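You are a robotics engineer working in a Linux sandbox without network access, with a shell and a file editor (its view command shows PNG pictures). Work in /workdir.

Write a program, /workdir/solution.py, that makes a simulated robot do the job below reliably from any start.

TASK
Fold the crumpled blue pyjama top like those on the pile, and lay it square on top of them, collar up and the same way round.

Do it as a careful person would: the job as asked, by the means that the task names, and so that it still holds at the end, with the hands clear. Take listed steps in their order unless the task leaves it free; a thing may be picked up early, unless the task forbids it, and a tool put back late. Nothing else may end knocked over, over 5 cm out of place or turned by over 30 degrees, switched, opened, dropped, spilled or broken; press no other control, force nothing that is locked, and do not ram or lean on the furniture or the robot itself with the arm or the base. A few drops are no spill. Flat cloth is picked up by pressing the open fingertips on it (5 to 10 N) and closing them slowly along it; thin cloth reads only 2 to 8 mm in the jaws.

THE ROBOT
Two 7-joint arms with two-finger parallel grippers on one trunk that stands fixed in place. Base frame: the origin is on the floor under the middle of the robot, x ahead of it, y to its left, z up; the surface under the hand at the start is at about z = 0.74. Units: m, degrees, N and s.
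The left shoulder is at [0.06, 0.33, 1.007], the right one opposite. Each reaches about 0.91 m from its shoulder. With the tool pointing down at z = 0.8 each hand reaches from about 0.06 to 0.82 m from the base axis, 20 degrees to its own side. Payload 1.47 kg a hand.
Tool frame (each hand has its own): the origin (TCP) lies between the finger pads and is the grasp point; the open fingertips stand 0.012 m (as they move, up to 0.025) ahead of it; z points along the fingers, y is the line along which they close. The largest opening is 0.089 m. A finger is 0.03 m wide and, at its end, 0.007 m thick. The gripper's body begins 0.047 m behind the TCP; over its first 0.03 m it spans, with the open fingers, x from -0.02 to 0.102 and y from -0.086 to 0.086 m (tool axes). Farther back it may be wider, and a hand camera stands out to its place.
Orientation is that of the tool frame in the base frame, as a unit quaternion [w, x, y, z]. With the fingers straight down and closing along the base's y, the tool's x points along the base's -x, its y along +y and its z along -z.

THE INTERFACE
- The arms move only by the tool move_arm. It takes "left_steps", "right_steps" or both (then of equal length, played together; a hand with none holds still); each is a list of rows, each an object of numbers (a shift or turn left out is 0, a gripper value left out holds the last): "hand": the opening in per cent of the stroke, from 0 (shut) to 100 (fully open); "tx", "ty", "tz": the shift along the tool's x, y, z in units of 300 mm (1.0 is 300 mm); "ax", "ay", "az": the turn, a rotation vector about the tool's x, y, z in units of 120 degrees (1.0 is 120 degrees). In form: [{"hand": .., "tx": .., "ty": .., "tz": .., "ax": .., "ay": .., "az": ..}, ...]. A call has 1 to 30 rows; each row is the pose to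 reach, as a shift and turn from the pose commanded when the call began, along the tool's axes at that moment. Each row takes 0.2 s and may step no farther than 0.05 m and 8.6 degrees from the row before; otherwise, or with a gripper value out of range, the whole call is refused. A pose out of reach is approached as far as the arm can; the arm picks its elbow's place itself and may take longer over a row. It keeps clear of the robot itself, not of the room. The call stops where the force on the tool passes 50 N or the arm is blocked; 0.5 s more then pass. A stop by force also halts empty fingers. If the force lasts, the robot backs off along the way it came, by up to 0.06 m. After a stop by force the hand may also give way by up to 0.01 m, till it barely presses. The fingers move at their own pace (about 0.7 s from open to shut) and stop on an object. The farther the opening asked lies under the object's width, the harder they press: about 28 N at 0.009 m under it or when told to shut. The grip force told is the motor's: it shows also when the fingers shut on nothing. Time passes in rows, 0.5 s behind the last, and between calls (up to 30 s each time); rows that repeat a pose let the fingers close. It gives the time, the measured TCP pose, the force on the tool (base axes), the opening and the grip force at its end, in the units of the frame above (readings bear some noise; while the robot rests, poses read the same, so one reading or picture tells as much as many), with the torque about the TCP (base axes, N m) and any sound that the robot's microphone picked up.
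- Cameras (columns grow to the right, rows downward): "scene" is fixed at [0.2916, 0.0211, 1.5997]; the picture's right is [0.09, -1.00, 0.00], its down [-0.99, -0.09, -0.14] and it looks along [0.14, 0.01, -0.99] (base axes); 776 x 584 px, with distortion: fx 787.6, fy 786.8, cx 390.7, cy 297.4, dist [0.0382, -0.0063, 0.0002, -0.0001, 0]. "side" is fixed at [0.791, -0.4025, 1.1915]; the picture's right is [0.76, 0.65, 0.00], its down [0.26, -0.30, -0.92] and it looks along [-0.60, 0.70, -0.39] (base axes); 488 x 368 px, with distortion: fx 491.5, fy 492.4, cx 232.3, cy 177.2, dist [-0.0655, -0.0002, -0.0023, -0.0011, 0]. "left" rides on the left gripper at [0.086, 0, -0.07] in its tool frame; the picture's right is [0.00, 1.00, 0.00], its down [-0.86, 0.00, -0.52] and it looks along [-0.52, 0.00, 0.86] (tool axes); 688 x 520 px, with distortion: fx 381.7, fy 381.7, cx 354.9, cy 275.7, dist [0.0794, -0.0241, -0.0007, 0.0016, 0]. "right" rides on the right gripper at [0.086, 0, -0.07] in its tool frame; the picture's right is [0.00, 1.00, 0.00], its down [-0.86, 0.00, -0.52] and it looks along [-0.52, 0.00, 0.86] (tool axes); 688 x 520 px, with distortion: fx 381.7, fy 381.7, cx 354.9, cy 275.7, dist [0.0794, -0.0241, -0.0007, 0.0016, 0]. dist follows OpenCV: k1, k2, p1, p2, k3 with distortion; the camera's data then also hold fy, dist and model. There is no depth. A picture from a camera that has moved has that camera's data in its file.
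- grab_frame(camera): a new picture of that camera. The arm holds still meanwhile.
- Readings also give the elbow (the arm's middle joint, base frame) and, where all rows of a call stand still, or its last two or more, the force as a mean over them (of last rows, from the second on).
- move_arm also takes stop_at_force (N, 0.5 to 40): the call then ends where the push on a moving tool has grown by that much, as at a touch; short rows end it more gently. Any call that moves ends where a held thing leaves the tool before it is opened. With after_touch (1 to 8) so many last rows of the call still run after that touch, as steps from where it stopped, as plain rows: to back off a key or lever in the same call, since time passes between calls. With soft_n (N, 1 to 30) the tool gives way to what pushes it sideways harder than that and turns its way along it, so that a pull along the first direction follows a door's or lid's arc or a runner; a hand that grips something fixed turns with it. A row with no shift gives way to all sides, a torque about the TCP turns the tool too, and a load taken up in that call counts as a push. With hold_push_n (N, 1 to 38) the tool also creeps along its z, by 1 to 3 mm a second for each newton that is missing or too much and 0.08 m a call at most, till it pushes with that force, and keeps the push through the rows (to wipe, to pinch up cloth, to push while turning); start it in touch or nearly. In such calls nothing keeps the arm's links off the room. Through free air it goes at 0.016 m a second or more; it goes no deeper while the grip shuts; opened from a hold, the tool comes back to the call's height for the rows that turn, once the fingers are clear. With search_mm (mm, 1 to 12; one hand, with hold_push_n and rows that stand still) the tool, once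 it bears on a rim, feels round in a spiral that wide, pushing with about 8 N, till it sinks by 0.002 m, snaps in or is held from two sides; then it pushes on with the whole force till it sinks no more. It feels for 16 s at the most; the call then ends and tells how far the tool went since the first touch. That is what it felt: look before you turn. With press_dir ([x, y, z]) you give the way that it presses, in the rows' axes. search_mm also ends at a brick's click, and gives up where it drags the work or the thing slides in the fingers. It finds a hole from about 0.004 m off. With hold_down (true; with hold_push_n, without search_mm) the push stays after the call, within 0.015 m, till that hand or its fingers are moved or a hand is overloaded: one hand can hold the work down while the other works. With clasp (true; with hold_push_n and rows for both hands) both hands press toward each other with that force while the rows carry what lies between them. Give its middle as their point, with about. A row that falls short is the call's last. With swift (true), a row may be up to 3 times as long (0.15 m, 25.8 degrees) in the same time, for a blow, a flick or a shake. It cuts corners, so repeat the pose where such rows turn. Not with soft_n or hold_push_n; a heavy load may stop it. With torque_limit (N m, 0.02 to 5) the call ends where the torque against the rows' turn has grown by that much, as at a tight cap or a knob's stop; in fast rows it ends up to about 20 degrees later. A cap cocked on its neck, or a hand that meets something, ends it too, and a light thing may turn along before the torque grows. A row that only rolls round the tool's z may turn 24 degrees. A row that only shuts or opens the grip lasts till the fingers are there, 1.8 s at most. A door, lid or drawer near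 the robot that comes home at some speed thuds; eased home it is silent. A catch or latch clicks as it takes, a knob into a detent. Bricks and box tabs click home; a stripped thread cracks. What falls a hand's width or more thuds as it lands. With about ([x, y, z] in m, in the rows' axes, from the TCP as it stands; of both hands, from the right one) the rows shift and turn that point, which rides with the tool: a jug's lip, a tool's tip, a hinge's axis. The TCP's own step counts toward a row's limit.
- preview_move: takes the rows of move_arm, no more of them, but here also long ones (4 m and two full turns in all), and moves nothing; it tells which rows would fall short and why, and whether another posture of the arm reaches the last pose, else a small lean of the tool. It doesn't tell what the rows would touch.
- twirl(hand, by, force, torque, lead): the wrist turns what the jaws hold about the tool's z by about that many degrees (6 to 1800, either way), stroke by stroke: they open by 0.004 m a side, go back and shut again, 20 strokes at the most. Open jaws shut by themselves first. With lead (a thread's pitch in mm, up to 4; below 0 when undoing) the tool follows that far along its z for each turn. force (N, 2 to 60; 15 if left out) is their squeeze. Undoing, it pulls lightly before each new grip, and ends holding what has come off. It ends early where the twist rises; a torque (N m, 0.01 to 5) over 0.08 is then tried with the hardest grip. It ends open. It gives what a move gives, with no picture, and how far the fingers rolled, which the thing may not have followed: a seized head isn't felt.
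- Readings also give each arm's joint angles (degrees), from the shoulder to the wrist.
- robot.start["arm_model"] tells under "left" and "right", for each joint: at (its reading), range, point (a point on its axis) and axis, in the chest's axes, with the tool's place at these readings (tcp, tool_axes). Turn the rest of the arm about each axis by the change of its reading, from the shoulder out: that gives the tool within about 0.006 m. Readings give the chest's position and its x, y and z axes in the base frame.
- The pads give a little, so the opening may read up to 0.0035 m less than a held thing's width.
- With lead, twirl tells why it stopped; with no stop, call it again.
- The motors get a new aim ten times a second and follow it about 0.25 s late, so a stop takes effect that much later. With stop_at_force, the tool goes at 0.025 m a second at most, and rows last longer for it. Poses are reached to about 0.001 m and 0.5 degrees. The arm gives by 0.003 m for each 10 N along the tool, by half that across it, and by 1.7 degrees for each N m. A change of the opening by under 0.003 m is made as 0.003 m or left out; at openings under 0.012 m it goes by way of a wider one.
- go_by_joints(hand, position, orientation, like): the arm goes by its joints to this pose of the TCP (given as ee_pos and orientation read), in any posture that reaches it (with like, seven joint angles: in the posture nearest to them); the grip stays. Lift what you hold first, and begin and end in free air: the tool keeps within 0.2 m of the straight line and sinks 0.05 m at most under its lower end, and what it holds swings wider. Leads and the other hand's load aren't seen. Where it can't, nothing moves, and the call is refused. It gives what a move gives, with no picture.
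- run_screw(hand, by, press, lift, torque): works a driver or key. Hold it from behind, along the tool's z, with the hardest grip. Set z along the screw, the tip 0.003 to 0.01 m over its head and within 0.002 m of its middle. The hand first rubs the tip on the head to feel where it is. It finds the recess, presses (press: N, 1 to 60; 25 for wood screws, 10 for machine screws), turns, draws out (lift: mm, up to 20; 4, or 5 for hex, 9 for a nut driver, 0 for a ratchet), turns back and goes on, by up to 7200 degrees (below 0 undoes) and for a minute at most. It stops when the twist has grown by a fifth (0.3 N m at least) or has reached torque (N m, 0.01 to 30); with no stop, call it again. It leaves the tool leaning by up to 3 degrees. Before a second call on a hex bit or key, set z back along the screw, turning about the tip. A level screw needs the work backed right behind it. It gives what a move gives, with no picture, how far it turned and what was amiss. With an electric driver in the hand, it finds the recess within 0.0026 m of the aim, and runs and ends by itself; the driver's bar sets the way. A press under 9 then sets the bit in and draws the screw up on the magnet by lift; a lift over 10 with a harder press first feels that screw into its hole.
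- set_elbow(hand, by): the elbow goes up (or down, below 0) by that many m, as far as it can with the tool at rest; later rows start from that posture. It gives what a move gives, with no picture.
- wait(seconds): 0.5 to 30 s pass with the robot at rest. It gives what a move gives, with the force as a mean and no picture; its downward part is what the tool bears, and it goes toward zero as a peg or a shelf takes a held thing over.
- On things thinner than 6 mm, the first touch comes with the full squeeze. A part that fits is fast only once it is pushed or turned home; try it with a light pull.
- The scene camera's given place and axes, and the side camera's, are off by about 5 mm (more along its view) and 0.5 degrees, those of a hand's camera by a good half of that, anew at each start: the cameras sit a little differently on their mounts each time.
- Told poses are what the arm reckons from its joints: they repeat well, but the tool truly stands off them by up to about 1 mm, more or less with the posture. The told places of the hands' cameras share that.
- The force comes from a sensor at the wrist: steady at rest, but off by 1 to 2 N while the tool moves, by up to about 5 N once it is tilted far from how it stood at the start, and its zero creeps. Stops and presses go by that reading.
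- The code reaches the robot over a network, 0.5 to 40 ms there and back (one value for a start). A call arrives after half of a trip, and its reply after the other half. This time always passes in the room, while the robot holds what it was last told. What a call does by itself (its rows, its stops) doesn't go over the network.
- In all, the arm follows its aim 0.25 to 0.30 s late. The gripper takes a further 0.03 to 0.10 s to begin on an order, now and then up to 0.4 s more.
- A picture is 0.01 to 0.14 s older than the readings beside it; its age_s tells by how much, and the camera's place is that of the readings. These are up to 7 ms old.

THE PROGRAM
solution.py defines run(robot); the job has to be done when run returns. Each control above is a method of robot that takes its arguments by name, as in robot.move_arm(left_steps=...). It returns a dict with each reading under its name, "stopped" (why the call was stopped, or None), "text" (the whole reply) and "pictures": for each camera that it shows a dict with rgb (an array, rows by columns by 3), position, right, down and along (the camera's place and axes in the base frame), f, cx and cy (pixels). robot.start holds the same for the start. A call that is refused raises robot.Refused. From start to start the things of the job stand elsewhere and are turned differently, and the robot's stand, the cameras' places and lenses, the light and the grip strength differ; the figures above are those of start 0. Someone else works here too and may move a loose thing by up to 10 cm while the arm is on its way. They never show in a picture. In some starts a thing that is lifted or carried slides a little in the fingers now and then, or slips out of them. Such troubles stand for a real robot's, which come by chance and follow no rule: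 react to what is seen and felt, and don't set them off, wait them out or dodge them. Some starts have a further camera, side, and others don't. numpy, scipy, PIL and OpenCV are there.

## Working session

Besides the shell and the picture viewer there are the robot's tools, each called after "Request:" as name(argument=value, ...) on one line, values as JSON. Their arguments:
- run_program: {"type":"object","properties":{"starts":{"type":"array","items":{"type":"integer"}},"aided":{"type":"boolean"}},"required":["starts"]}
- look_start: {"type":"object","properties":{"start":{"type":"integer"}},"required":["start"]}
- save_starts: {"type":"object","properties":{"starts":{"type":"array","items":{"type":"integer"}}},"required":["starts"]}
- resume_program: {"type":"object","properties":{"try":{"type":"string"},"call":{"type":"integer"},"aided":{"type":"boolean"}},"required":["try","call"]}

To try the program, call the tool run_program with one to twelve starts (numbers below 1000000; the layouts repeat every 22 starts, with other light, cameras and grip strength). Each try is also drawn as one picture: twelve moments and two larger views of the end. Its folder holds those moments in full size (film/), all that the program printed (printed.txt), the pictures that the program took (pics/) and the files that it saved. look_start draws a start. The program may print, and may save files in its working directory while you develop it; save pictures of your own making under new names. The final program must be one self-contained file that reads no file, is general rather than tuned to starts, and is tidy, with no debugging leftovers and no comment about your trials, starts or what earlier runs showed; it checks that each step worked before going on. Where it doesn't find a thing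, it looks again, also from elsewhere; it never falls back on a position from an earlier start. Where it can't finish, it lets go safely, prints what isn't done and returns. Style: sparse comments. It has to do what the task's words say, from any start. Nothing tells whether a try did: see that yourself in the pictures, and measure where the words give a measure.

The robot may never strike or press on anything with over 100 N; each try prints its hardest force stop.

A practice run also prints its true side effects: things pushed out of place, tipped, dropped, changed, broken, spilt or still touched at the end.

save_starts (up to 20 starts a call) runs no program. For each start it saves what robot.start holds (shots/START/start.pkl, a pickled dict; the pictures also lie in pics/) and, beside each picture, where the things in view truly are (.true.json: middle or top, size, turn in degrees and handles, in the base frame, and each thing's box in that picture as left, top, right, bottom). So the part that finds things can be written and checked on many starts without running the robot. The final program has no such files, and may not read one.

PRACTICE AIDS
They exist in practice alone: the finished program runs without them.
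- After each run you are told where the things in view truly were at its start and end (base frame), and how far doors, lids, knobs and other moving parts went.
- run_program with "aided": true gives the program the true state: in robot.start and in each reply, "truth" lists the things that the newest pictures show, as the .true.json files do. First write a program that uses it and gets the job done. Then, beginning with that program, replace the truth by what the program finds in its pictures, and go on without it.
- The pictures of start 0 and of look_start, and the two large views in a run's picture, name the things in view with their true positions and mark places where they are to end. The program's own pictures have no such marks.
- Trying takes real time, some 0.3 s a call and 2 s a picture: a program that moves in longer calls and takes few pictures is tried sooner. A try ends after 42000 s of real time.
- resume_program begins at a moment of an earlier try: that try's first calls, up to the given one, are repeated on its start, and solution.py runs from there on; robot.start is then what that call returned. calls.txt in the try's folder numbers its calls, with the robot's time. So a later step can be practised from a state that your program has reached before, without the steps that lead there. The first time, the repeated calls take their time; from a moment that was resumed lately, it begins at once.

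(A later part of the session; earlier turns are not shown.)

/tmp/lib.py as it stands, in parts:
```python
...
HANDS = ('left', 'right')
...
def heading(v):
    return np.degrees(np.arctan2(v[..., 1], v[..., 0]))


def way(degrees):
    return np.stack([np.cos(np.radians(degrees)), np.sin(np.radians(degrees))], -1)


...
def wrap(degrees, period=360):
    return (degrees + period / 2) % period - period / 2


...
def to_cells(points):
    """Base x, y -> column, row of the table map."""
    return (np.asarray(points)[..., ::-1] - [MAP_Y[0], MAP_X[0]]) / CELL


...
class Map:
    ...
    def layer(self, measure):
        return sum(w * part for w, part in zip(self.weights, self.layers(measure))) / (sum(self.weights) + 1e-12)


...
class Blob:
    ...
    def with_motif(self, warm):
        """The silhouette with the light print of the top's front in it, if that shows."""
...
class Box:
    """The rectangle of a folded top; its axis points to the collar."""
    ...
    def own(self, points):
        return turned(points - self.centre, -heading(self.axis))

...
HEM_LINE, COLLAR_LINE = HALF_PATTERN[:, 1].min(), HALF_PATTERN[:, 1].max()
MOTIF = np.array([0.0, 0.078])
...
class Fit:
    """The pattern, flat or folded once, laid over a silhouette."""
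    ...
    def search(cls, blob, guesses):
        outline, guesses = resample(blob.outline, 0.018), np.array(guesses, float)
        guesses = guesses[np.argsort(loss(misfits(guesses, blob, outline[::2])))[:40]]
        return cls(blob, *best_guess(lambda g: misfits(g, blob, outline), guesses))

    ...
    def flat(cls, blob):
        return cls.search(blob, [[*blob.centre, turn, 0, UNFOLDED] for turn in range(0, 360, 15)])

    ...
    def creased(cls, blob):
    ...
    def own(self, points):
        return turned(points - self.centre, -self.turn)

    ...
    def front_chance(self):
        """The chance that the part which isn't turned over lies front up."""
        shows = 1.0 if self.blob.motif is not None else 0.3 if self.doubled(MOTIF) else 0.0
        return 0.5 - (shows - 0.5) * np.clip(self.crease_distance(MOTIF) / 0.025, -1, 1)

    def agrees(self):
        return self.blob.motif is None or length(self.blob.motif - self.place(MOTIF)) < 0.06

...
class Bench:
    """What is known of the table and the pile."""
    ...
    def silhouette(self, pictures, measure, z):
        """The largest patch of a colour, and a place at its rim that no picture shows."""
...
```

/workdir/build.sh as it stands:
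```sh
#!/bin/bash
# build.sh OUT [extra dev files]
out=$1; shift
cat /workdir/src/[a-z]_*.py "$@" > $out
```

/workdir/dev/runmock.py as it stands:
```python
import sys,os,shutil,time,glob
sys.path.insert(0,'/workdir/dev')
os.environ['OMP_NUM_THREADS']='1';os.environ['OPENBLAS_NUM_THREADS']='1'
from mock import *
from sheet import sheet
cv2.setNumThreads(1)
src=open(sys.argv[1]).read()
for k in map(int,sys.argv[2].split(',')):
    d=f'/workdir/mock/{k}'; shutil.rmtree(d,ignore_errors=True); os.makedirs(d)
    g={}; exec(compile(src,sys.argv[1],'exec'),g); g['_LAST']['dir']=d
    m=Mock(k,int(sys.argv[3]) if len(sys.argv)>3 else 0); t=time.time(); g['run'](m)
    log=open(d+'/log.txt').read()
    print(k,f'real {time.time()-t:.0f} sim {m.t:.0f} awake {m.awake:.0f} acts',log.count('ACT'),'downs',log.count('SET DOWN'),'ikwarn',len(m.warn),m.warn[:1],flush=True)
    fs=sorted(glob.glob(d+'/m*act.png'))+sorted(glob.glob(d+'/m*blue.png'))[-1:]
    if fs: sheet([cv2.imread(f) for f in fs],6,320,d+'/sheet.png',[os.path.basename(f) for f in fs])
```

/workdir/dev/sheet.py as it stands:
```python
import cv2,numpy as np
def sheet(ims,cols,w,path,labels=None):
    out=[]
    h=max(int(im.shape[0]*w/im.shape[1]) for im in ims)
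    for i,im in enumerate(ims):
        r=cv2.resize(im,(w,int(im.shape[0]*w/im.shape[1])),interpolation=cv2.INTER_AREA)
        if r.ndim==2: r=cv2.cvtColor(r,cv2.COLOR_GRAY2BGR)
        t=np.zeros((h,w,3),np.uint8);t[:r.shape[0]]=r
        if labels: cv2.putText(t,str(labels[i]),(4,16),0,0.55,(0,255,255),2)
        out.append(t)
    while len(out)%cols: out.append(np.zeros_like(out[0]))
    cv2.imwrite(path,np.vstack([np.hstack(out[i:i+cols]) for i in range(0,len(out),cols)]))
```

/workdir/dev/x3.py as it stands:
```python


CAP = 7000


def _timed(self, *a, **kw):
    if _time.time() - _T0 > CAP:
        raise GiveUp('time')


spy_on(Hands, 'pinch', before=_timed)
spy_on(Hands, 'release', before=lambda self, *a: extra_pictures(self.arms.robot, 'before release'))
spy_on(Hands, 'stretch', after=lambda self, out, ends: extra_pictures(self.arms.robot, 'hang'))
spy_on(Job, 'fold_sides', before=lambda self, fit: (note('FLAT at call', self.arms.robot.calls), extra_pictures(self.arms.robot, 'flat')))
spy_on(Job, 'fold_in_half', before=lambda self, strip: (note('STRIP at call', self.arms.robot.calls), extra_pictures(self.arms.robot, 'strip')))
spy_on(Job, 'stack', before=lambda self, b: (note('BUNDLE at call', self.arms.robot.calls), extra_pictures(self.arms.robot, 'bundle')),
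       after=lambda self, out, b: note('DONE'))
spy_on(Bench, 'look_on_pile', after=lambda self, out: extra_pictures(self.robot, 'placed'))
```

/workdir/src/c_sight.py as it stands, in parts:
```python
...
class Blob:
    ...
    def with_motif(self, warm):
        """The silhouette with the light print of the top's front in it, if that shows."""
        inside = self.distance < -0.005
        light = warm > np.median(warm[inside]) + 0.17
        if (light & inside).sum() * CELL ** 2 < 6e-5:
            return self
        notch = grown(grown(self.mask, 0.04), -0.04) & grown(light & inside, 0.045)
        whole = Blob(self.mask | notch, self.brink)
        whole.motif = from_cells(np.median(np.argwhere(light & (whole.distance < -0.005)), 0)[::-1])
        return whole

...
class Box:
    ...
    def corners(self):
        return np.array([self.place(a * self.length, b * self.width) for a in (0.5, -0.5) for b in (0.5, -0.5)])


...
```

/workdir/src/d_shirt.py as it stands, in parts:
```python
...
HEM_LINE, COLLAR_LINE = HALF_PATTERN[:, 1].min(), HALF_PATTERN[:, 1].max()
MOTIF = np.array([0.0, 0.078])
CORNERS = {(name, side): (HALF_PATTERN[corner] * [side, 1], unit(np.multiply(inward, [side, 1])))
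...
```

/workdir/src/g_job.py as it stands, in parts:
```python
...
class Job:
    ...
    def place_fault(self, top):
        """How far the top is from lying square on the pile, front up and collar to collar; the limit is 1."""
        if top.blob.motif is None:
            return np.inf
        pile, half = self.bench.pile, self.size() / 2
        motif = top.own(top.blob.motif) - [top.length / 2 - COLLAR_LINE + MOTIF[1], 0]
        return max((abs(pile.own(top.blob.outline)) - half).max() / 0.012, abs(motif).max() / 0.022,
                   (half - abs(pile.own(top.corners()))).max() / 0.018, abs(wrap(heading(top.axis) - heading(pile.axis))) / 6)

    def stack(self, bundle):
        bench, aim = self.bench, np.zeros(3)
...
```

```bash
cd /workdir; grep -v '^   #\|truth\|PICS' mock/13/log.txt | cut -c1-200 | head -90; grep -n 'set_0' mock/17/log.txt | head
```

```text
FOUND blue top pics 4 z 0.750 area 0.1401 centre [0.457, 0.015] long [0.504]
FOUND pile pics 4 z 0.780 area 0.0429 centre [0.397, -0.365] long [0.281]
FOUND pile pics 2 z 0.780 area 0.0429 centre [0.397, -0.365] long [0.28]
BOX centre [0.4, -0.365] axis 0.0 w 0.190 l 0.229 fill 0.99 spill 0.000
SURVEY edge 0.203 height 0.737 pile 0.78 {'name': 'folded green pyjama top', 'centre': [np.float64(0.401), np.float64(-0.365), 0.771], 'yaw': -90}
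FOUND blue top pics 2 z 0.743 area 0.1407 centre [0.456, 0.015] long [0.505]
FIT n154 motif True err 0.03 worst 0.004 centre [0.461, 0.014] turn 90.0 crease 0 offset 1.000
READY False misses 0 corners [0.001, 0.0, 0.002, 0.002] neck 0.0 hem 0.001 strain 8.0
   hold (('hem', 1), ('cuff', 1)) front 1.0 5.3 flaws [0.0, 0.0]
   hold (('hem', -1), ('cuff', -1)) front 1.0 4.5 flaws [0.0, 0.0]
   hold (('hem', 1), ('hem', -1)) front 1.0 3.6 flaws [0.0, 0.0]
   hold (('cuff', 1), ('cuff', -1)) front 1.0 25.4 flaws [0.0, 0.0]
ACT cost 3.6  {'left': [0.65, 0.15, 0.75, -90.04, -0.0, 0.0], 'right': [0.65, -0.12, 0.75, 74.96, 0.0, 0.0]} -> {'left': [0.26, 0.01, 0.76, -49.95, 22.98, 19.28], 'right': [0.42, -0.18, 0.75, 115.05, 
FOUND blue top pics 2 z 0.743 area 0.1292 centre [0.48, 0.032] long [0.488]
FIT n151 motif False err 0.65 worst 0.041 centre [0.464, 0.019] turn 310.0 crease 0 offset 1.000
READY False misses 0 corners [0.03, 0.002, 0.024, 0.004] neck 0.001 hem 0.038 strain 0.8
   hold (('hem', 1), ('cuff', 1)) front 0.0 26.9 flaws [0.6, 0.0]
   hold (('hem', -1), ('cuff', -1)) front 0.0 22.3 flaws [0.6, 0.0]
   hold (('hem', 1), ('hem', -1)) front 0.0 38.9 flaws [0.6, 0.6]
   hold (('cuff', 1), ('cuff', -1)) front 0.0 31.2 flaws [0.0, 0.0]
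ACT cost 22.3  {'left': [0.41, 0.25, 0.75, 31.43, 0.0, 0.0], 'right': [0.25, 0.02, 0.75, 46.97, 0.0, 0.0]} -> {'left': [0.38, 0.36, 0.76, 43.36, 11.73, -17.67], 'right': [0.27, 0.09, 0.76, 58.89, 25.1
FOUND blue top pics 2 z 0.743 area 0.1366 centre [0.485, 0.152] long [0.485]
FIT n150 motif False err 0.27 worst 0.044 centre [0.478, 0.151] turn 323.2 crease 0 offset 1.000
READY True misses 1 corners [0.002, 0.002, 0.03, 0.046] neck 0.001 hem 0.001 strain 0.7
FLAT at call 49
ACT cost 0.2  {'left': [0.44, 0.36, 0.75, 54.11, 0.0, 0.0], 'right': [0.28, 0.1, 0.75, 54.11, 0.0, 0.0]} -> {'left': [0.52, 0.3, 0.76, 54.11, -32.41, 23.45], 'right': [0.36, 0.05, 0.76, 54.11, -32.41,
FOUND blue top pics 4 z 0.745 area 0.1255 centre [0.496, 0.145] long [0.478]
FIT n117 motif False err 0.01 worst 0.002 centre [0.479, 0.151] turn 323.2 crease 0 offset 1.000
ACT cost 0.2  {'left': [0.46, 0.35, 0.75, 54.1, 0.0, 0.0], 'right': [0.33, 0.14, 0.75, 54.1, 0.0, 0.0]} -> {'left': [0.54, 0.3, 0.76, 54.1, -32.4, 23.45], 'right': [0.41, 0.08, 0.76, 54.1, -32.4, 23.4
FOUND blue top pics 2 z 0.745 area 0.0983 centre [0.518, 0.119] long [0.462]
FIT n117 motif False err 0.04 worst 0.011 centre [0.48, 0.15] turn 323.0 crease 0 offset 1.000
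ACT cost 0.4  {'left': [0.71, 0.1, 0.75, 52.06, 0.0, 0.0], 'right': [0.48, -0.08, 0.75, 52.06, 0.0, 0.0]} -> {'left': [0.57, 0.22, 0.76, 52.06, 12.52, -20.32], 'right': [0.4, -0.02, 0.77, 52.06, 31.55
FOUND blue top pics 2 z 0.745 area 0.0691 centre [0.488, 0.143] long [0.432]
FIT n93 motif False err 0.01 worst 0.004 centre [0.479, 0.151] turn 322.9 crease 0 offset 1.000
BOX centre [0.496, 0.143] axis 50.3 w 0.162 l 0.421 fill 1.01 spill 0.051
STRIP at call 82
SET DOWN Trouble: the sides are not folded to the width of the pile
FOUND blue top pics 2 z 0.743 area 0.0694 centre [0.489, 0.143] long [0.432]
FIT n130 motif False err 2.54 worst 0.237 centre [0.548, 0.09] turn 140.3 crease 0 offset 1.000
FIT n130 motif False err 0.59 worst 0.051 centre [0.549, 0.085] turn 141.3 crease 178 offset 0.002
   hold (('hem', 1), ('cuff', 1)) front 0.5 None flaws [0.6, 0.0]
   hold (('hem', -1), ('cuff', -1)) front 0.5 None flaws [0.6, 0.0]
   hold (('hem', 1), ('hem', -1)) front 0.5 None flaws [0.6, 0.6]
   hold (('cuff', 1), ('cuff', -1)) front 0.5 None flaws [0.0, 0.0]
ACT cost 0.8 ends {'left': [0.56, 0.33, 0.75, 0.68, 0.0, 0.0], 'right': [0.41, -0.03, 0.75, -8.49, 0.0, 0.0]} -> {'left': [0.75, 0.18, 0.75, 4.74, 1.16, 4.05], 'right': [0.59, -0.25, 0.76, -4.42, -28.
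FOUND blue top pics 2 z 0.743 area 0.0814 centre [0.571, 0.015] long [0.494]
FIT n137 motif True err 2.40 worst 0.218 centre [0.616, -0.042] turn 43.4 crease 0 offset 1.000
FIT n137 motif True err 0.12 worst 0.008 centre [0.667, -0.022] turn 12.3 crease -31 offset -0.001
   hold (('hem', 1), ('cuff', 1)) front 1.0 3.1 flaws [0.0, 0.0]
   hold (('hem', -1), ('cuff', -1)) front 1.0 37.8 flaws [1.0, 0.0]
   hold (('hem', 1), ('hem', -1)) front 1.0 37.1 flaws [0.0, 1.0]
   hold (('cuff', 1), ('cuff', -1)) front 1.0 25.9 flaws [0.0, 0.0]
ACT cost 3.1  {'left': [0.62, 0.22, 0.75, 31.13, 0.0, 0.0], 'right': [0.43, -0.04, 0.75, 46.66, 0.0, 0.0]} -> {'left': [0.43, 0.31, 0.76, 31.36, 9.96, -19.7], 'right': [0.26, 0.06, 0.76, 46.89, 21.94,
FOUND blue top pics 2 z 0.743 area 0.1376 centre [0.484, 0.087] long [0.502]
FIT n152 motif False err 0.20 worst 0.037 centre [0.479, 0.088] turn 309.5 crease 0 offset 1.000
READY True misses 0 corners [0.001, 0.003, 0.004, 0.039] neck 0.001 hem 0.001 strain 0.4
FLAT at call 114
ACT cost 0.2  {'left': [0.43, 0.29, 0.75, 40.46, 0.0, 0.0], 'right': [0.25, 0.08, 0.75, 40.46, 0.0, 0.0]} -> {'left': [0.52, 0.18, 0.76, 40.46, -25.96, 30.44], 'right': [0.31, 0.0, 0.76, 40.46, -25.96
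FOUND blue top pics 2 z 0.745 area 0.1246 centre [0.494, 0.077] long [0.47]
FIT n117 motif False err 0.01 worst 0.002 centre [0.479, 0.088] turn 309.5 crease 0 offset 1.000
ACT cost 0.2  {'left': [0.52, 0.27, 0.75, 40.46, 0.0, 0.0], 'right': [0.33, 0.12, 0.75, 40.46, 0.0, 0.0]} -> {'left': [0.59, 0.2, 0.76, 40.46, -24.5, 30.06], 'right': [0.39, 0.04, 0.76, 40.46, -25.96,
FOUND blue top pics 2 z 0.745 area 0.1140 centre [0.5, 0.065] long [0.464]
FIT n118 motif False err 0.03 worst 0.014 centre [0.48, 0.087] turn 309.3 crease 0 offset 1.000
ACT cost 0.1  {'right': [0.49, 0.26, 0.75, 40.27, 3.81, 3.23]} -> {'right': [0.55, 0.19, 0.76, 40.27, -22.04, 33.75]} {}
FOUND blue top pics 2 z 0.745 area 0.1140 centre [0.5, 0.064] long [0.465]
FIT n121 motif False err 0.11 worst 0.033 centre [0.481, 0.087] turn 309.3 crease 0 offset 1.000
ACT cost 0.0  {'right': [0.36, 0.14, 0.75, 40.24, 0.0, 0.0]} -> {'right': [0.42, 0.06, 0.76, 40.24, -25.84, 30.53]} {}
FOUND blue top pics 2 z 0.745 area 0.1069 centre [0.509, 0.06] long [0.462]
FIT n117 motif False err 0.01 worst 0.002 centre [0.481, 0.086] turn 309.2 crease 0 offset 1.000
ACT cost 0.3  {'left': [0.7, -0.01, 0.75, 23.25, 4.59, 1.97], 'right': [0.43, -0.14, 0.75, 38.25, 0.0, 0.0]} -> {'left': [0.59, 0.14, 0.76, 23.25, 11.64, -22.27], 'right': [0.37, -0.06, 0.77, 38.25, 2
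FOUND blue top pics 2 z 0.745 area 0.0757 centre [0.485, 0.093] long [0.43]
FIT n92 motif False err 0.01 worst 0.002 centre [0.481, 0.087] turn 309.0 crease 0 offset 1.000
BOX centre [0.482, 0.09] axis 40.5 w 0.188 l 0.418 fill 0.96 spill 0.015
STRIP at call 170
ACT cost 2.5  {'left': [0.29, 0.02, 0.75, -19.51, 14.14, -5.01], 'right': [0.37, -0.08, 0.75, -49.51, -12.99, 15.21]} -> {'left': [0.52, 0.23, 0.77, -19.51, -21.98, -35.85], 'right': [0.62, 0.13, 0.76
FOUND blue top pics 2 z 0.751 area 0.0513 centre [0.538, 0.145] long [0.293]
BOX centre [0.537, 0.156] axis 40.7 w 0.235 l 0.246 fill 0.89 spill 0.005
BUNDLE at call 182
FOUND pile pics 2 z 0.780 area 0.0430 centre [0.397, -0.365] long [0.28]
BOX centre [0.401, -0.365] axis 0.0 w 0.191 l 0.229 fill 0.98 spill 0.000
   shape fault 1.69
ACT cost 3.4  {'left': [0.45, 0.08, 0.75, -64.26, 10.02, 32.59]} -> {'left': [0.29, -0.36, 0.8, 68.81, 9.69, -17.45]} {}
FOUND blue top pics 2 z 0.792 area 0.0276 centre [0.438, -0.364] long [0.262]
BOX centre [0.436, -0.365] axis 16.0 w 0.142 l 0.224 fill 0.87 spill 0.028
   shape fault 2.72
   place fault 5.39 off [0.035, -0.0] 16.0 out [0.03, 0.003] in [0.068, 0.062] motif [0.119, -0.038]
   shape fault 2.72
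SET DOWN Trouble: the top does not lie neatly on the pile
FOUND blue top pics 2 z 0.743 area 0.0309 centre [0.434, -0.358] long [0.291]
FIT n107 motif True err 3.46 worst 0.308 centre [0.38, -0.478] turn 119.5 crease 0 offset 1.000
47:   #39 55.6s r4 set_0 L [0.46, 0.196, 0.875] F[0.0, 0.0, 0.0] g34.0 q[18, -1, 0, 135, 0, 46, 19] 
77:   #60 83.8s r7 set_0 R [0.415, 0.003, 0.879] F[0.0, 0.0, 0.0] g34.0 q[39, 6, 0, 125, 12, 43, 108] 
122:   #92 130.0s r13 set_0 R [0.373, -0.134, 0.877] F[0.0, 0.0, 0.0] g34.0 q[31, -11, 0, 145, 0, 46, 85] 
144:   #109 154.5s r16 set_0 L [0.507, 0.105, 0.877] F[0.0, 0.0, 0.0] g34.0 q[27, 11, 0, 118, 0, 50, 52] 
161:   #122 177.3s r19 set_0 R [0.391, -0.156, 0.877] F[0.0, 0.0, 0.0] g34.0 q[27, -10, 0, 144, 0, 46, 69] 
185:   #137 198.4s r24 set_0 L [0.467, 0.091, 0.875] F[0.0, 0.0, 0.0] g34.0 q[30, 7, 0, 124, 0, 48, 70] 
208:   #151 219.0s r31 set_0 L [0.468, 0.333, 0.875] F[0.0, 0.0, 0.0] g34.0 q[0, -4, 0, 137, 0, 46, 63] 
231:   #165 242.3s r40 set_0 R [0.647, -0.076, 0.875] F[0.0, 0.0, 0.0] g34.0 q[23, 38, 0, 78, 0, 63, 10] 
254:   #179 264.7s r47 set_0 R [0.76, -0.073, 0.876] F[0.0, 0.0, 0.0] g34.0 q[175, -89, -9, 16, -160, 92, -38] 
358:   #242 357.8s r67 set_0 L [0.468, 0.228, 0.875] F[0.0, 0.0, 0.0] g34.0 q[14, -1, 0, 135, 0, 46, -83] 
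```

View /workdir/mock/13/sheet.png

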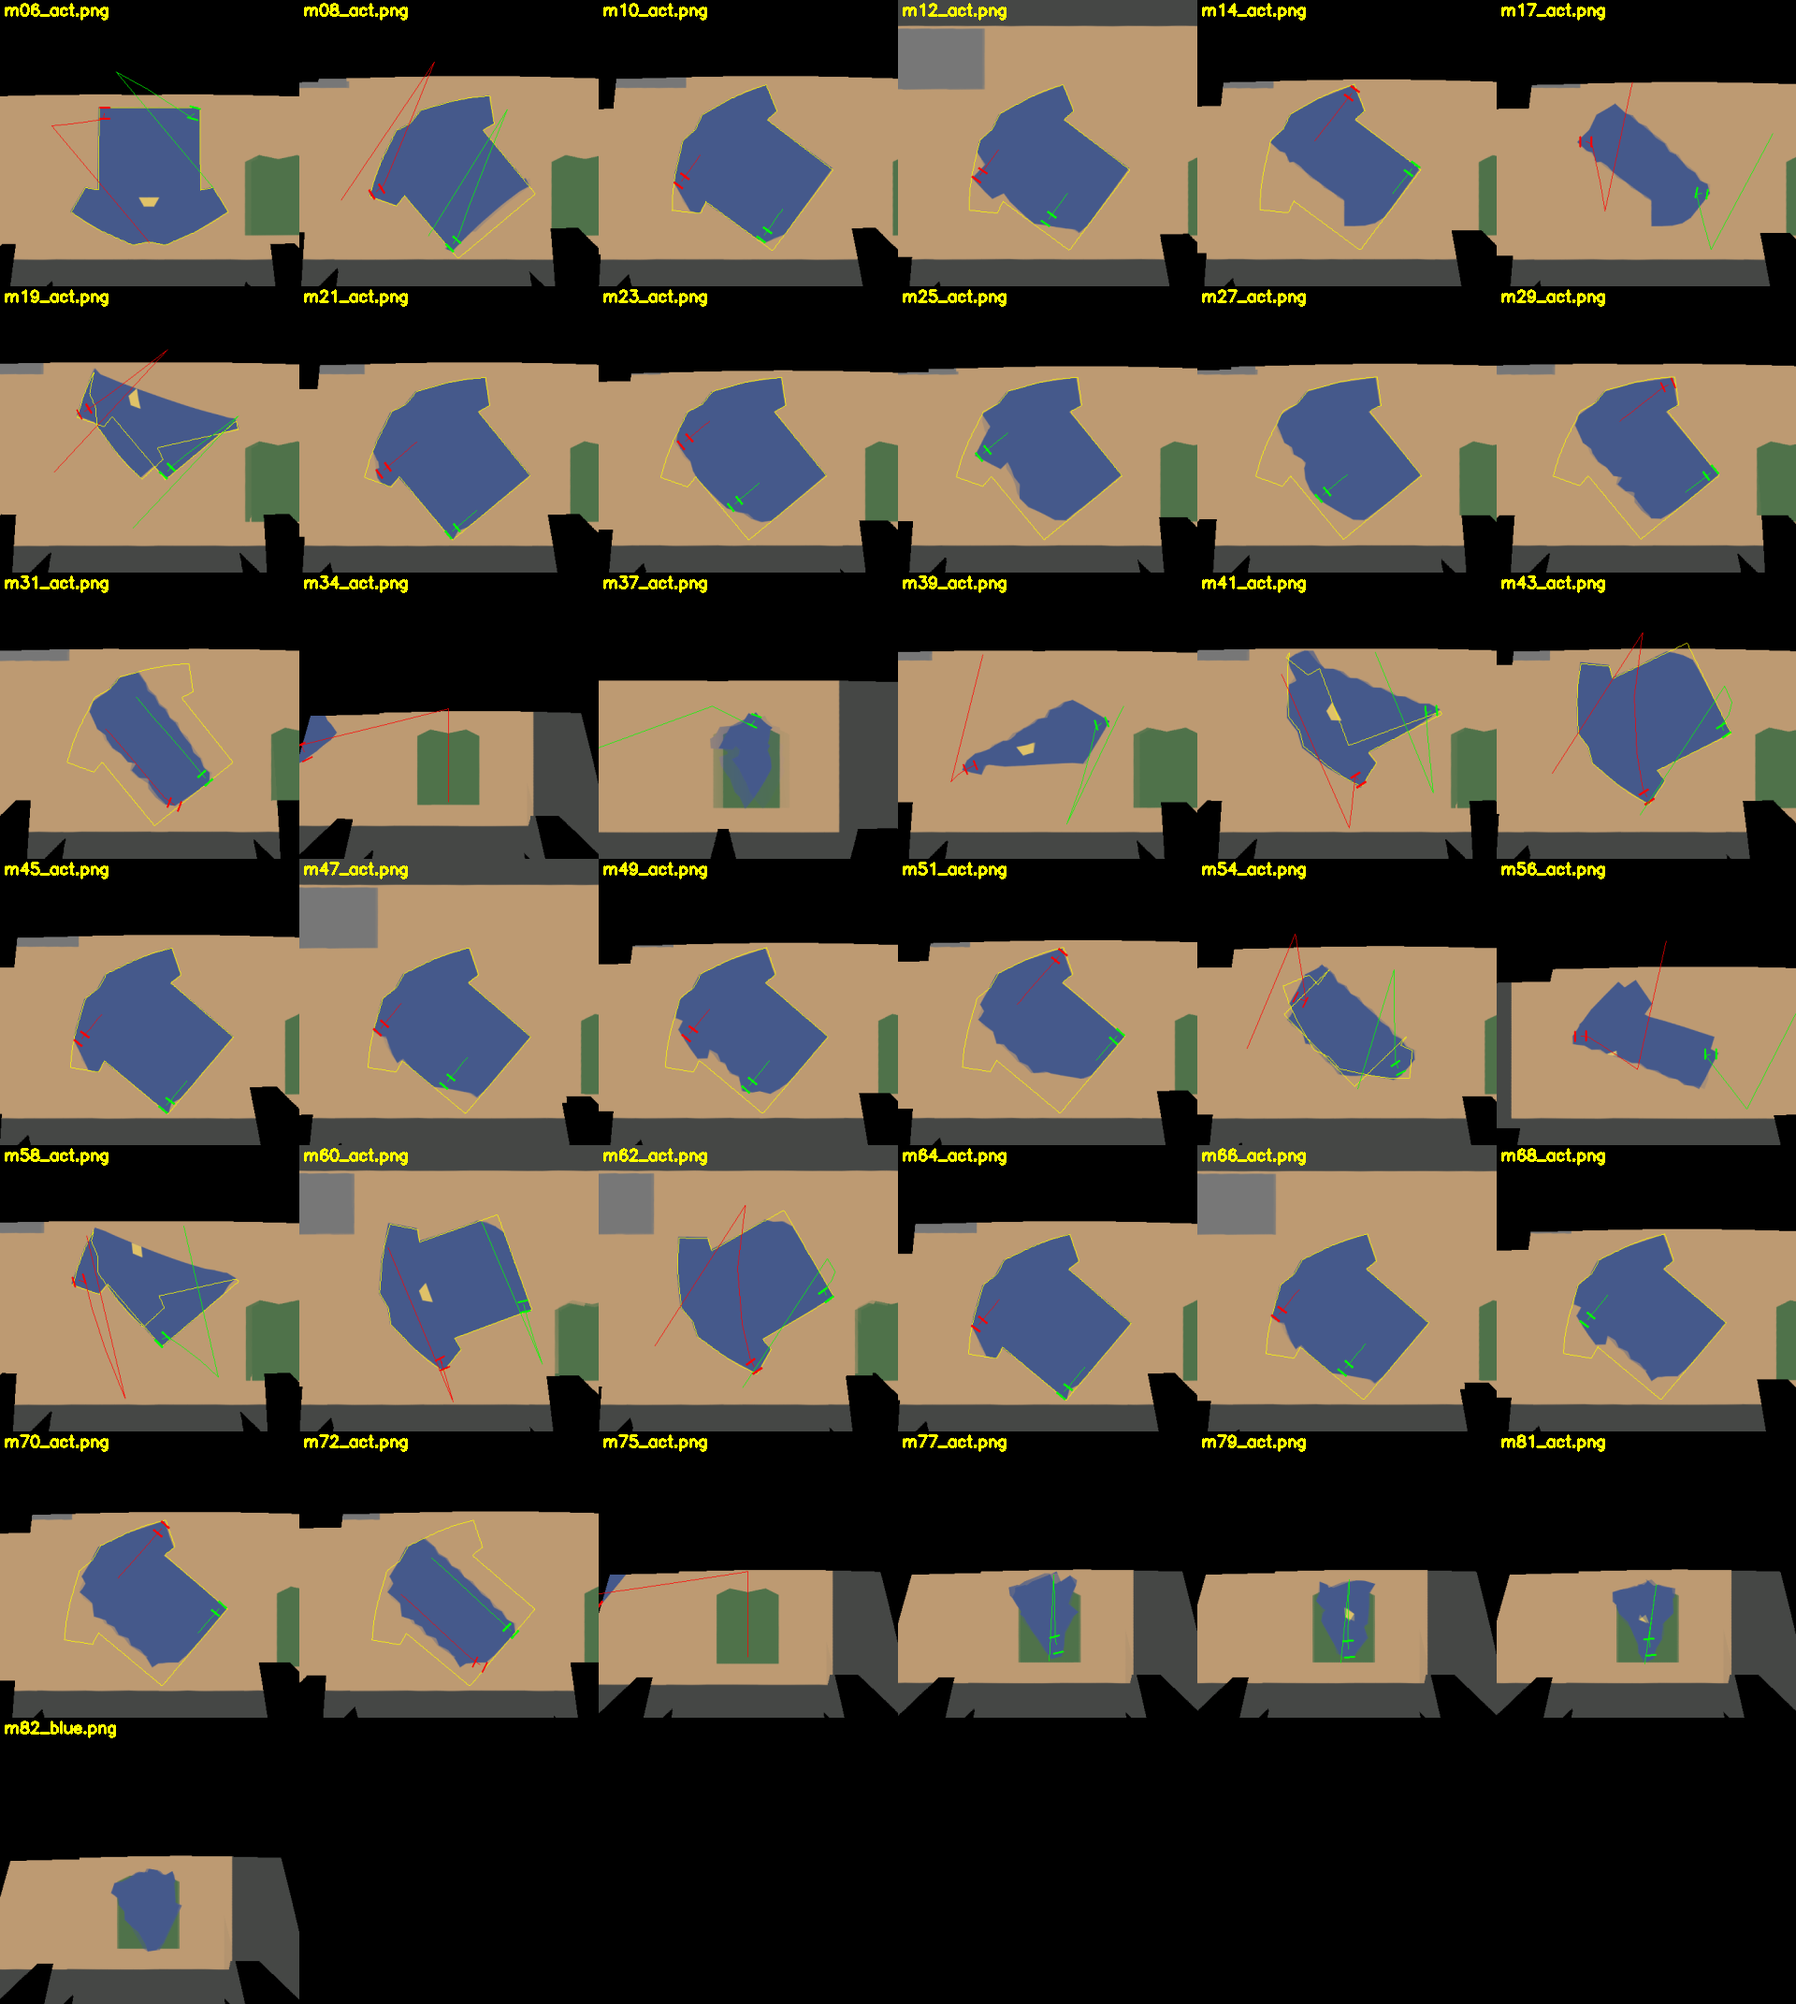

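```bash
cd /workdir; cat dev/tools.py | head -20; cat > dev/t_place.py <<'EOF'
import sys,glob,json,re
sys.path.insert(0,'/tmp'); sys.path.insert(0,'dev')
from lib import *
def load(f):
    j=json.load(open(f[:-4]+'.json'))
    p={k:(np.array(v,float) if isinstance(v,list) else v) for k,v in j.items()}
    p['rgb']=cv2.imread(f)[...,::-1].copy(); return p
for d in sorted(glob.glob('runs/'+sys.argv[1])):
    fs=[f for f in sorted(glob.glob(d+'/pics/*.png')) if f[:-4].split('_')[-1] in HANDS][6:]
    edge=float(re.search(r'SURVEY edge (\S+)',open(d+'/log.txt').read())[1])
    b=Bench(None,None); b.edge=edge
    for f1,f2 in zip(fs[::2],fs[1::2]):
        pics=[load(f1),load(f2)]
        close=f1.split('_')[-1]==f2.split('_')[-1]
        z=0.793 if close else 0.746
        view,blob,_=b.silhouette(pics,blueness,z)
        if not blob: continue
        blob=blob.with_motif(view.layer(warmth))
        out=''
        if blob.motif is not None:
            if close:
                t=Box(blob,way(0)); out=('pile',(t.own(blob.motif)-[t.length/2-COLLAR_LINE+MOTIF[1],0]).round(3),round(t.fill,2),round(t.length,3),round(t.width,3))
            else:
                fit=Fit.flat(blob) if blob.area>0.112 else Fit.creased(blob)
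                out=(round(fit.error,2),fit.own(blob.motif).round(3),fit.agrees(),round(float(fit.front_chance()),2),round(fit.offset,3))
            print(d[-7:],f1[-14:],round(blob.area,3),out)
EOF
python dev/t_place.py '007_*'
```

```text
import cv2,json,numpy as np,pickle,glob,os
from sheet import sheet
def load(png):
    d=json.load(open(png[:-4]+'.json'))
    d={k:(np.array(v) if isinstance(v,list) else v) for k,v in d.items()}
    d['rgb']=cv2.imread(png)[:,:,::-1].copy()
    return d
def project(pic,P):
    d=np.asarray(P,float)-pic['position']
    z=np.maximum(d@pic['along'],1e-3);x=d@pic['right']/z;y=d@pic['down']/z
    k1,k2,p1,p2,k3=pic.get('dist',np.zeros(5))
    r2=np.minimum(x*x+y*y,2.0);f=1+k1*r2+k2*r2**2+k3*r2**3
    return np.stack([pic['cx']+pic['f']*(x*f+2*p1*x*y+p2*(r2+2*x*x)),pic['cy']+pic.get('fy',pic['f'])*(y*f+p1*(r2+2*y*y)+2*p2*x*y)],-1)
def top(pic,x0,x1,y0,y1,res=0.002,z=0.74,grid=True):
    xs=np.arange(x1,x0,-res);ys=np.arange(y1,y0,-res)
    X,Y=np.meshgrid(xs,ys,indexing='ij')
    uv=project(pic,np.stack([X,Y,np.full_like(X,z)],-1)).astype(np.float32)
    im=cv2.remap(pic['rgb'],uv[...,0],uv[...,1],cv2.INTER_CUBIC)[:,:,::-1].copy()
    if grid:
        for x in np.arange(np.ceil(x0*10)/10,x1,0.1):
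_start0 s/082_left.png 0.091 (np.float64(0.56), array([ 0.097, -0.082]), np.False_, 0.96, np.float64(0.044))
_start0 s/104_left.png 0.063 (np.float64(1.0), array([ 0.113, -0.002]), np.False_, 1.0, np.float64(-0.001))
_start0 s/107_left.png 0.062 (np.float64(1.05), array([ 0.072, -0.086]), np.False_, 0.0, np.float64(0.003))
_start0 s/153_left.png 0.055 (np.float64(1.27), array([ 0.143, -0.125]), np.False_, 0.0, np.float64(-0.006))
_start0 s/210_left.png 0.072 (np.float64(1.17), array([-0.056,  0.056]), np.False_, 1.0, np.float64(0.02))
_start0 s/214_left.png 0.073 (np.float64(1.09), array([-0.101, -0.068]), np.True_, 0.0, np.float64(-0.025))
_start0 s/235_left.png 0.052 (np.float64(1.23), array([0.06 , 0.053]), np.False_, 1.0, np.float64(0.018))
_start0 s/271_left.png 0.083 (np.float64(0.61), array([-0.009,  0.072]), np.True_, 1.0, np.float64(0.014))
_start0 s/274_left.png 0.083 (np.float64(0.62), array([-0.013,  0.071]), np.True_, 1.0, np.float64(0.015))
start11 s/093_left.png 0.128 (np.float64(0.86), array([-0.01,  0.08]), np.True_, 1.0, np.float64(1.0))
start11 s/175_left.png 0.109 (np.float64(0.25), array([ 0.128, -0.19 ]), np.False_, 1.0, np.float64(0.115))
start11 /266_right.png 0.038 ('pile', array([0.017, 0.019]), np.float64(0.91), np.float64(0.226), np.float64(0.186))
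start13 /204_right.png 0.035 ('pile', array([-0.01 ,  0.008]), np.float64(0.93), np.float64(0.219), np.float64(0.174))
start13 /229_right.png 0.036 ('pile', array([-0.027,  0.003]), np.float64(0.88), np.float64(0.23), np.float64(0.178))
start17 /209_right.png 0.035 ('pile', array([0.012, 0.012]), np.float64(0.91), np.float64(0.231), np.float64(0.165))
start17 /236_right.png 0.036 ('pile', array([0.01 , 0.011]), np.float64(0.92), np.float64(0.233), np.float64(0.17))
start21 s/049_left.png 0.055 (np.float64(1.2), array([ 0.061, -0.106]), np.True_, 0.0, np.float64(0.006))
start21 s/070_left.png 0.102 (np.float64(0.12), array([-0.005,  0.07 ]), np.True_, 0.8, np.float64(0.093))
start21 s/090_left.png 0.129 (np.float64(0.72), array([-0.015,  0.071]), np.True_, 1.0, np.float64(1.0))
_start8 s/049_left.png 0.043 (np.float64(1.49), array([ 0.057, -0.178]), np.False_, 0.0, np.float64(0.003))
```

```bash
cd /workdir; cat > /tmp/v.py <<'EOF'
import sys,glob,json,re
sys.path.insert(0,'/tmp'); sys.path.insert(0,'dev')
from lib import *
from tools import load
ims=[]
for d,n,edge in (('007_start11',175,0.4),('007_start8',69,0.3),('007_start21',70,0.35)):
    fs=[f for f in sorted(glob.glob(f'runs/{d}/pics/*.png')) if f[:-4].split('_')[-1] in HANDS and int(f.split('/')[-1][:3])>=n][:2]
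    pics=[load(f) for f in fs]; print(fs)
    b=Bench(None,None); b.edge=edge
    view,blob,_=b.silhouette(pics,blueness,0.746)
    w=view.layer(warmth); inside=blob.distance<-0.005; med=np.median(w[inside])
    print(med,[int(((w>med+t)&inside).sum()) for t in (0.08,0.1,0.12,0.15,0.17)])
    im=np.dstack([view.layer(lambda c: c[..., k].astype(np.float32)) for k in (2, 1, 0)]).astype(np.uint8)
    im2=im.copy(); im2[(w>med+0.12)&inside]=(0,0,255); im2[abs(blob.distance)<0.0011]=(0,255,0)
    c=np.int32(to_cells(blob.centre))
    ims.append(np.vstack([cv2.resize(i[c[1]-120:c[1]+120,c[0]-140:c[0]+140][::-1,::-1],None,fx=2,fy=2) for i in (im,im2)]))
cv2.imwrite('view/a.png',np.hstack(ims))
EOF
python /tmp/v.py
```

```text
['runs/007_start11/pics/175_left.png', 'runs/007_start11/pics/176_right.png']
-0.20211704802483202 [54, 47, 36, 31, 23]
['runs/007_start8/pics/071_left.png', 'runs/007_start8/pics/072_right.png']
-0.22300820917099626 [107, 76, 54, 28, 14]
['runs/007_start21/pics/070_left.png', 'runs/007_start21/pics/071_right.png']
-0.27124334512220694 [203, 159, 130, 76, 49]
```

View /workdir/view/a.png

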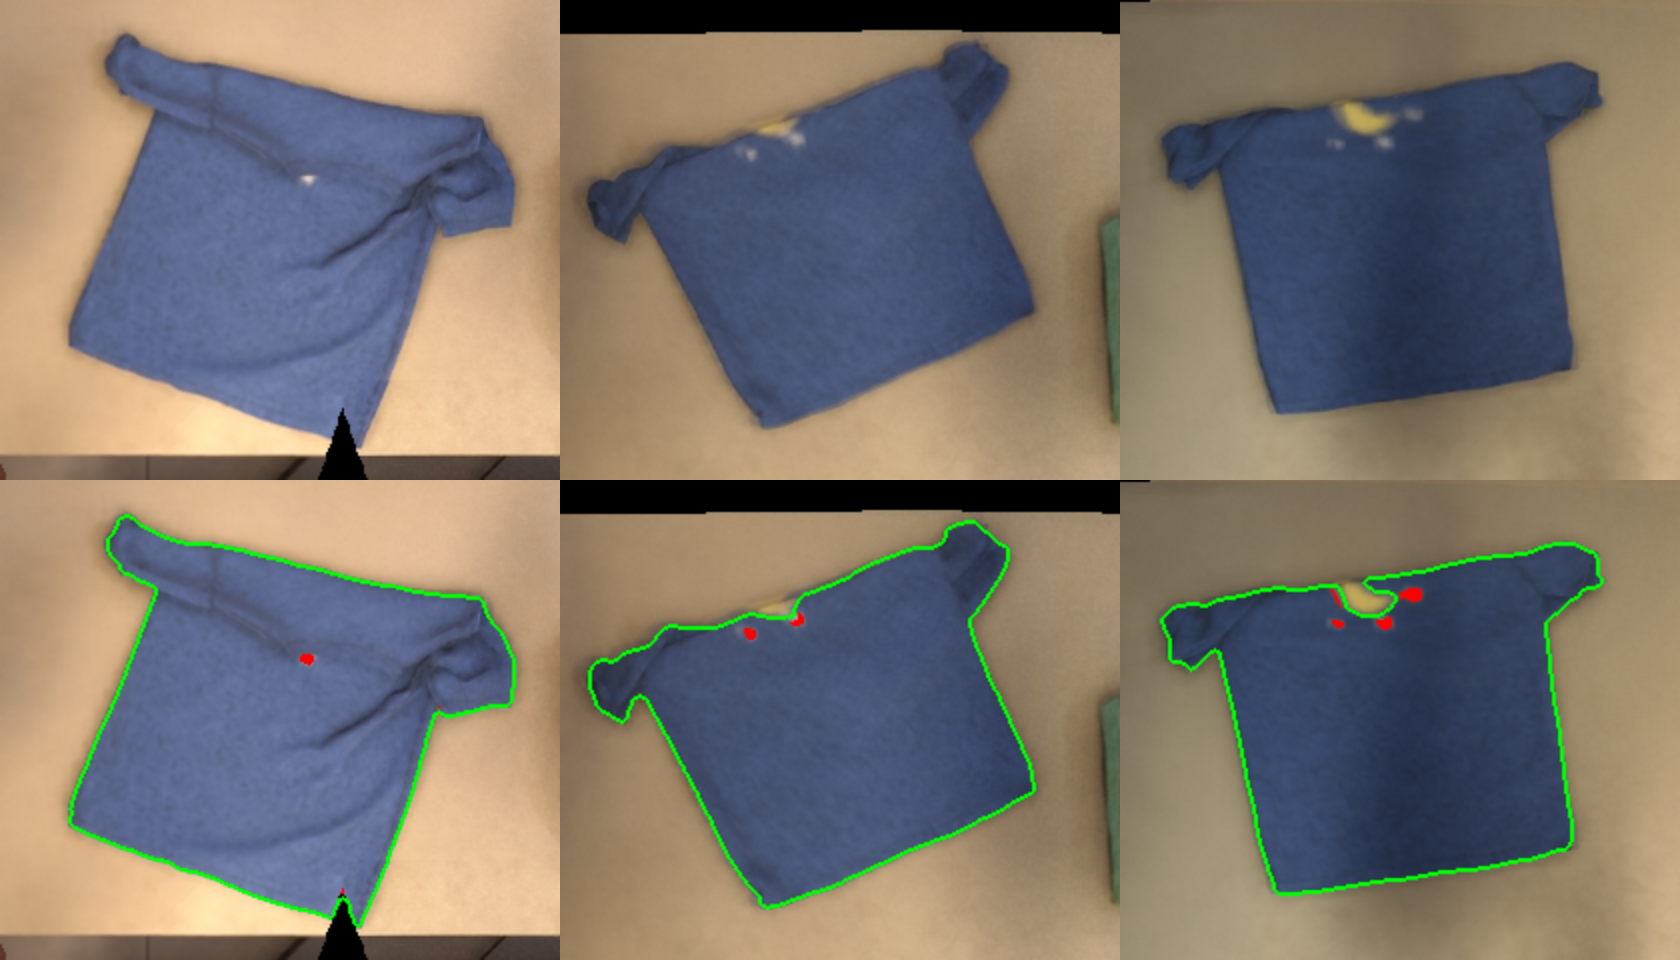

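```bash
cd /workdir; python - <<'EOF'
def sub(path, old, new, count=1):
    s = open(path).read()
    assert s.count(old) >= 1, (path, old)
    open(path, 'w').write(s.replace(old, new, count))
sub('src/c_sight.py','np.median(warm[inside]) + 0.17','np.median(warm[inside]) + 0.13')
sub('src/e_eyes.py','blob.with_motif(view.layer(warmth))','blob.with_motif(np.where(view.seen, view.layer(warmth), -1))')
sub('src/d_shirt.py','MOTIF = np.array([0.0, 0.078])','MOTIF = np.array([0.0, 0.076])')
sub('src/g_job.py','''        motif = top.own(top.blob.motif) - [top.length / 2 - COLLAR_LINE + MOTIF[1], 0]
        return max((abs(pile.own(top.blob.outline)) - half).max() / 0.012, abs(motif).max() / 0.022,
                   (half - abs(pile.own(top.corners()))).max() / 0.018, abs(wrap(heading(top.axis) - heading(pile.axis))) / 6)
''','''        motif = top.own(top.blob.motif) - [top.length / 2 - COLLAR_LINE + MOTIF[1], 0]
        return max((abs(pile.own(top.blob.outline)) - half).max() / 0.012,
                   (half - abs(pile.own(top.corners()))).max() / 0.018,
                   abs(wrap(heading(top.axis) - heading(pile.axis))) / 6, abs(motif).max() / 0.028)
''')
sub('dev/t_place.py','blob=blob.with_motif(view.layer(warmth))','blob=blob.with_motif(np.where(view.seen, view.layer(warmth), -1))')
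EOF
./build.sh /tmp/lib.py; python dev/t_place.py '007_*' | sed 's/np.float64//g'; python dev/t_place.py '006_*' | sed 's/np.float64//g'
```

```text
_start0 s/082_left.png 0.091 ((0.56), array([ 0.097, -0.082]), np.False_, 0.97, (0.044))
_start0 s/104_left.png 0.063 ((1.0), array([ 0.114, -0.004]), np.False_, 1.0, (-0.001))
_start0 s/107_left.png 0.062 ((1.05), array([ 0.072, -0.086]), np.False_, 0.0, (0.003))
_start0 s/153_left.png 0.055 ((1.31), array([ 0.136, -0.089]), np.False_, 0.23, (0.004))
_start0 s/210_left.png 0.072 ((1.15), array([-0.053,  0.053]), np.True_, 1.0, (0.019))
_start0 s/214_left.png 0.073 ((1.07), array([-0.1  , -0.067]), np.True_, 0.0, (-0.025))
_start0 s/235_left.png 0.052 ((1.23), array([0.062, 0.052]), np.False_, 1.0, (0.018))
_start0 s/251_left.png 0.052 ((1.13), array([-0.059, -0.069]), np.False_, 0.52, (-0.004))
_start0 s/271_left.png 0.083 ((0.61), array([-0.008,  0.072]), np.True_, 1.0, (0.014))
_start0 s/274_left.png 0.083 ((0.62), array([-0.013,  0.069]), np.True_, 1.0, (0.015))
start11 s/093_left.png 0.128 ((0.86), array([-0.01,  0.08]), np.True_, 1.0, (1.0))
start11 s/175_left.png 0.109 ((0.27), array([0.019, 0.026]), np.True_, 1.0, (0.115))
start11 /266_right.png 0.038 ('pile', array([0.02 , 0.021]), (0.91), (0.226), (0.186))
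start13 /204_right.png 0.035 ('pile', array([-0.006,  0.008]), (0.93), (0.219), (0.174))
start13 /229_right.png 0.036 ('pile', array([-0.026,  0.001]), (0.88), (0.23), (0.178))
start17 /209_right.png 0.035 ('pile', array([0.014, 0.014]), (0.91), (0.232), (0.165))
start17 /236_right.png 0.036 ('pile', array([0.01 , 0.009]), (0.92), (0.233), (0.17))
start21 s/049_left.png 0.056 ((1.2), array([ 0.061, -0.105]), np.True_, 0.0, (0.006))
start21 s/070_left.png 0.102 ((0.12), array([-0.003,  0.069]), np.True_, 0.84, (0.093))
start21 s/090_left.png 0.129 ((0.72), array([-0.013,  0.071]), np.True_, 1.0, (1.0))
_start8 s/049_left.png 0.043 ((1.49), array([ 0.055, -0.177]), np.False_, 0.0, (0.003))
_start8 s/071_left.png 0.095 ((0.27), array([-0.001,  0.05 ]), np.True_, 0.54, (0.078))
_start0 s/048_left.png 0.058 ((1.11), array([-0.003,  0.057]), np.True_, 0.53, (0.002))
_start0 s/067_left.png 0.057 ((1.22), array([-0.005,  0.079]), np.True_, 1.0, (-0.007))
_start0 /142_right.png 0.107 ((0.62), array([0.117, 0.126]), np.False_, 1.0, (0.08))
_start0 /155_right.png 0.095 ((0.45), array([-0.174,  0.059]), np.False_, 1.0, (0.058))
_start0 /170_right.png 0.079 ((0.32), array([ 0.063, -0.017]), np.False_, 0.82, (0.015))
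_start0 /190_right.png 0.038 ('pile', array([ 0.006, -0.036]), (0.94), (0.218), (0.185))
start13 s/048_left.png 0.041 ((1.59), array([ 0.147, -0.017]), np.False_, 0.48, (-0.001))
start13 s/083_left.png 0.063 ((0.98), array([-0.079,  0.063]), np.False_, 1.0, (0.009))
start13 s/124_left.png 0.133 ((0.56), array([-0.004,  0.073]), np.True_, 1.0, (1.0))
start13 /128_right.png 0.127 ((0.95), array([-0.133,  0.125]), np.False_, 1.0, (1.0))
start13 /145_right.png 0.11 ((0.9), array([ 0.173, -0.117]), np.False_, 1.0, (0.032))
start13 /160_right.png 0.158 ((0.64), array([-0.165,  0.067]), np.False_, 1.0, (1.0))
start16 s/055_left.png 0.042 ('pile', array([-0.086,  0.087]), (0.93), (0.257), (0.175))
start16 /091_right.png 0.048 ((1.23), array([-0.078, -0.192]), np.False_, 0.0, (-0.006))
start16 /109_right.png 0.069 ((0.99), array([-0.083, -0.081]), np.False_, 0.25, (0.011))
start16 /127_right.png 0.112 ((0.94), array([-0.015, -0.233]), np.False_, 0.0, (0.047))
start16 /144_right.png 0.11 ((0.49), array([-0.141,  0.1  ]), np.False_, 1.0, (0.06))
start16 /160_right.png 0.09 ((1.01), array([-0.133,  0.006]), np.False_, 0.68, (0.079))
start17 s/049_left.png 0.049 ((1.02), array([ 0.096, -0.012]), np.False_, 0.47, (-0.001))
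start17 s/068_left.png 0.106 ((0.18), array([-0.007,  0.07 ]), np.True_, 1.0, (0.102))
start17 s/106_left.png 0.103 ((0.93), array([-0.053, -0.074]), np.False_, 0.56, (0.077))
start21 s/070_left.png 0.057 ((1.17), array([ 0.059, -0.026]), np.True_, 0.0, (0.012))
start21 s/179_left.png 0.02 ((3.06), array([ 0.121, -0.105]), np.False_, 0.37, (-0.005))
_start8 s/086_left.png 0.065 ((0.73), array([0.101, 0.088]), np.False_, 1.0, (0.021))
_start8 s/102_left.png 0.065 ((1.0), array([-0.071, -0.07 ]), np.False_, 0.0, (-0.008))
_start8 s/141_left.png 0.107 ((0.2), array([-0.01 ,  0.067]), np.True_, 1.0, (0.073))
_start8 /164_right.png 0.1 ((0.38), array([0.089, 0.154]), np.False_, 1.0, (0.058))
_start8 /179_right.png 0.092 ((0.31), array([-0.143, -0.014]), np.False_, 1.0, (0.042))
```

```bash
cd /workdir; ./build.sh /tmp/t.py dev/debug.py dev/ids0.py dev/x3.py; cp /tmp/t.py solution.py; sed -i 's/^CAP = 7000/CAP = 25/' /tmp/t.py; python dev/runmock.py /tmp/t.py 14; grep -c Traceback mock/14/log.txt
```

```text
The top is not folded and stacked: time
14 real 26 sim 177 awake 59 acts 8 downs 1 ikwarn 0 []
0
```

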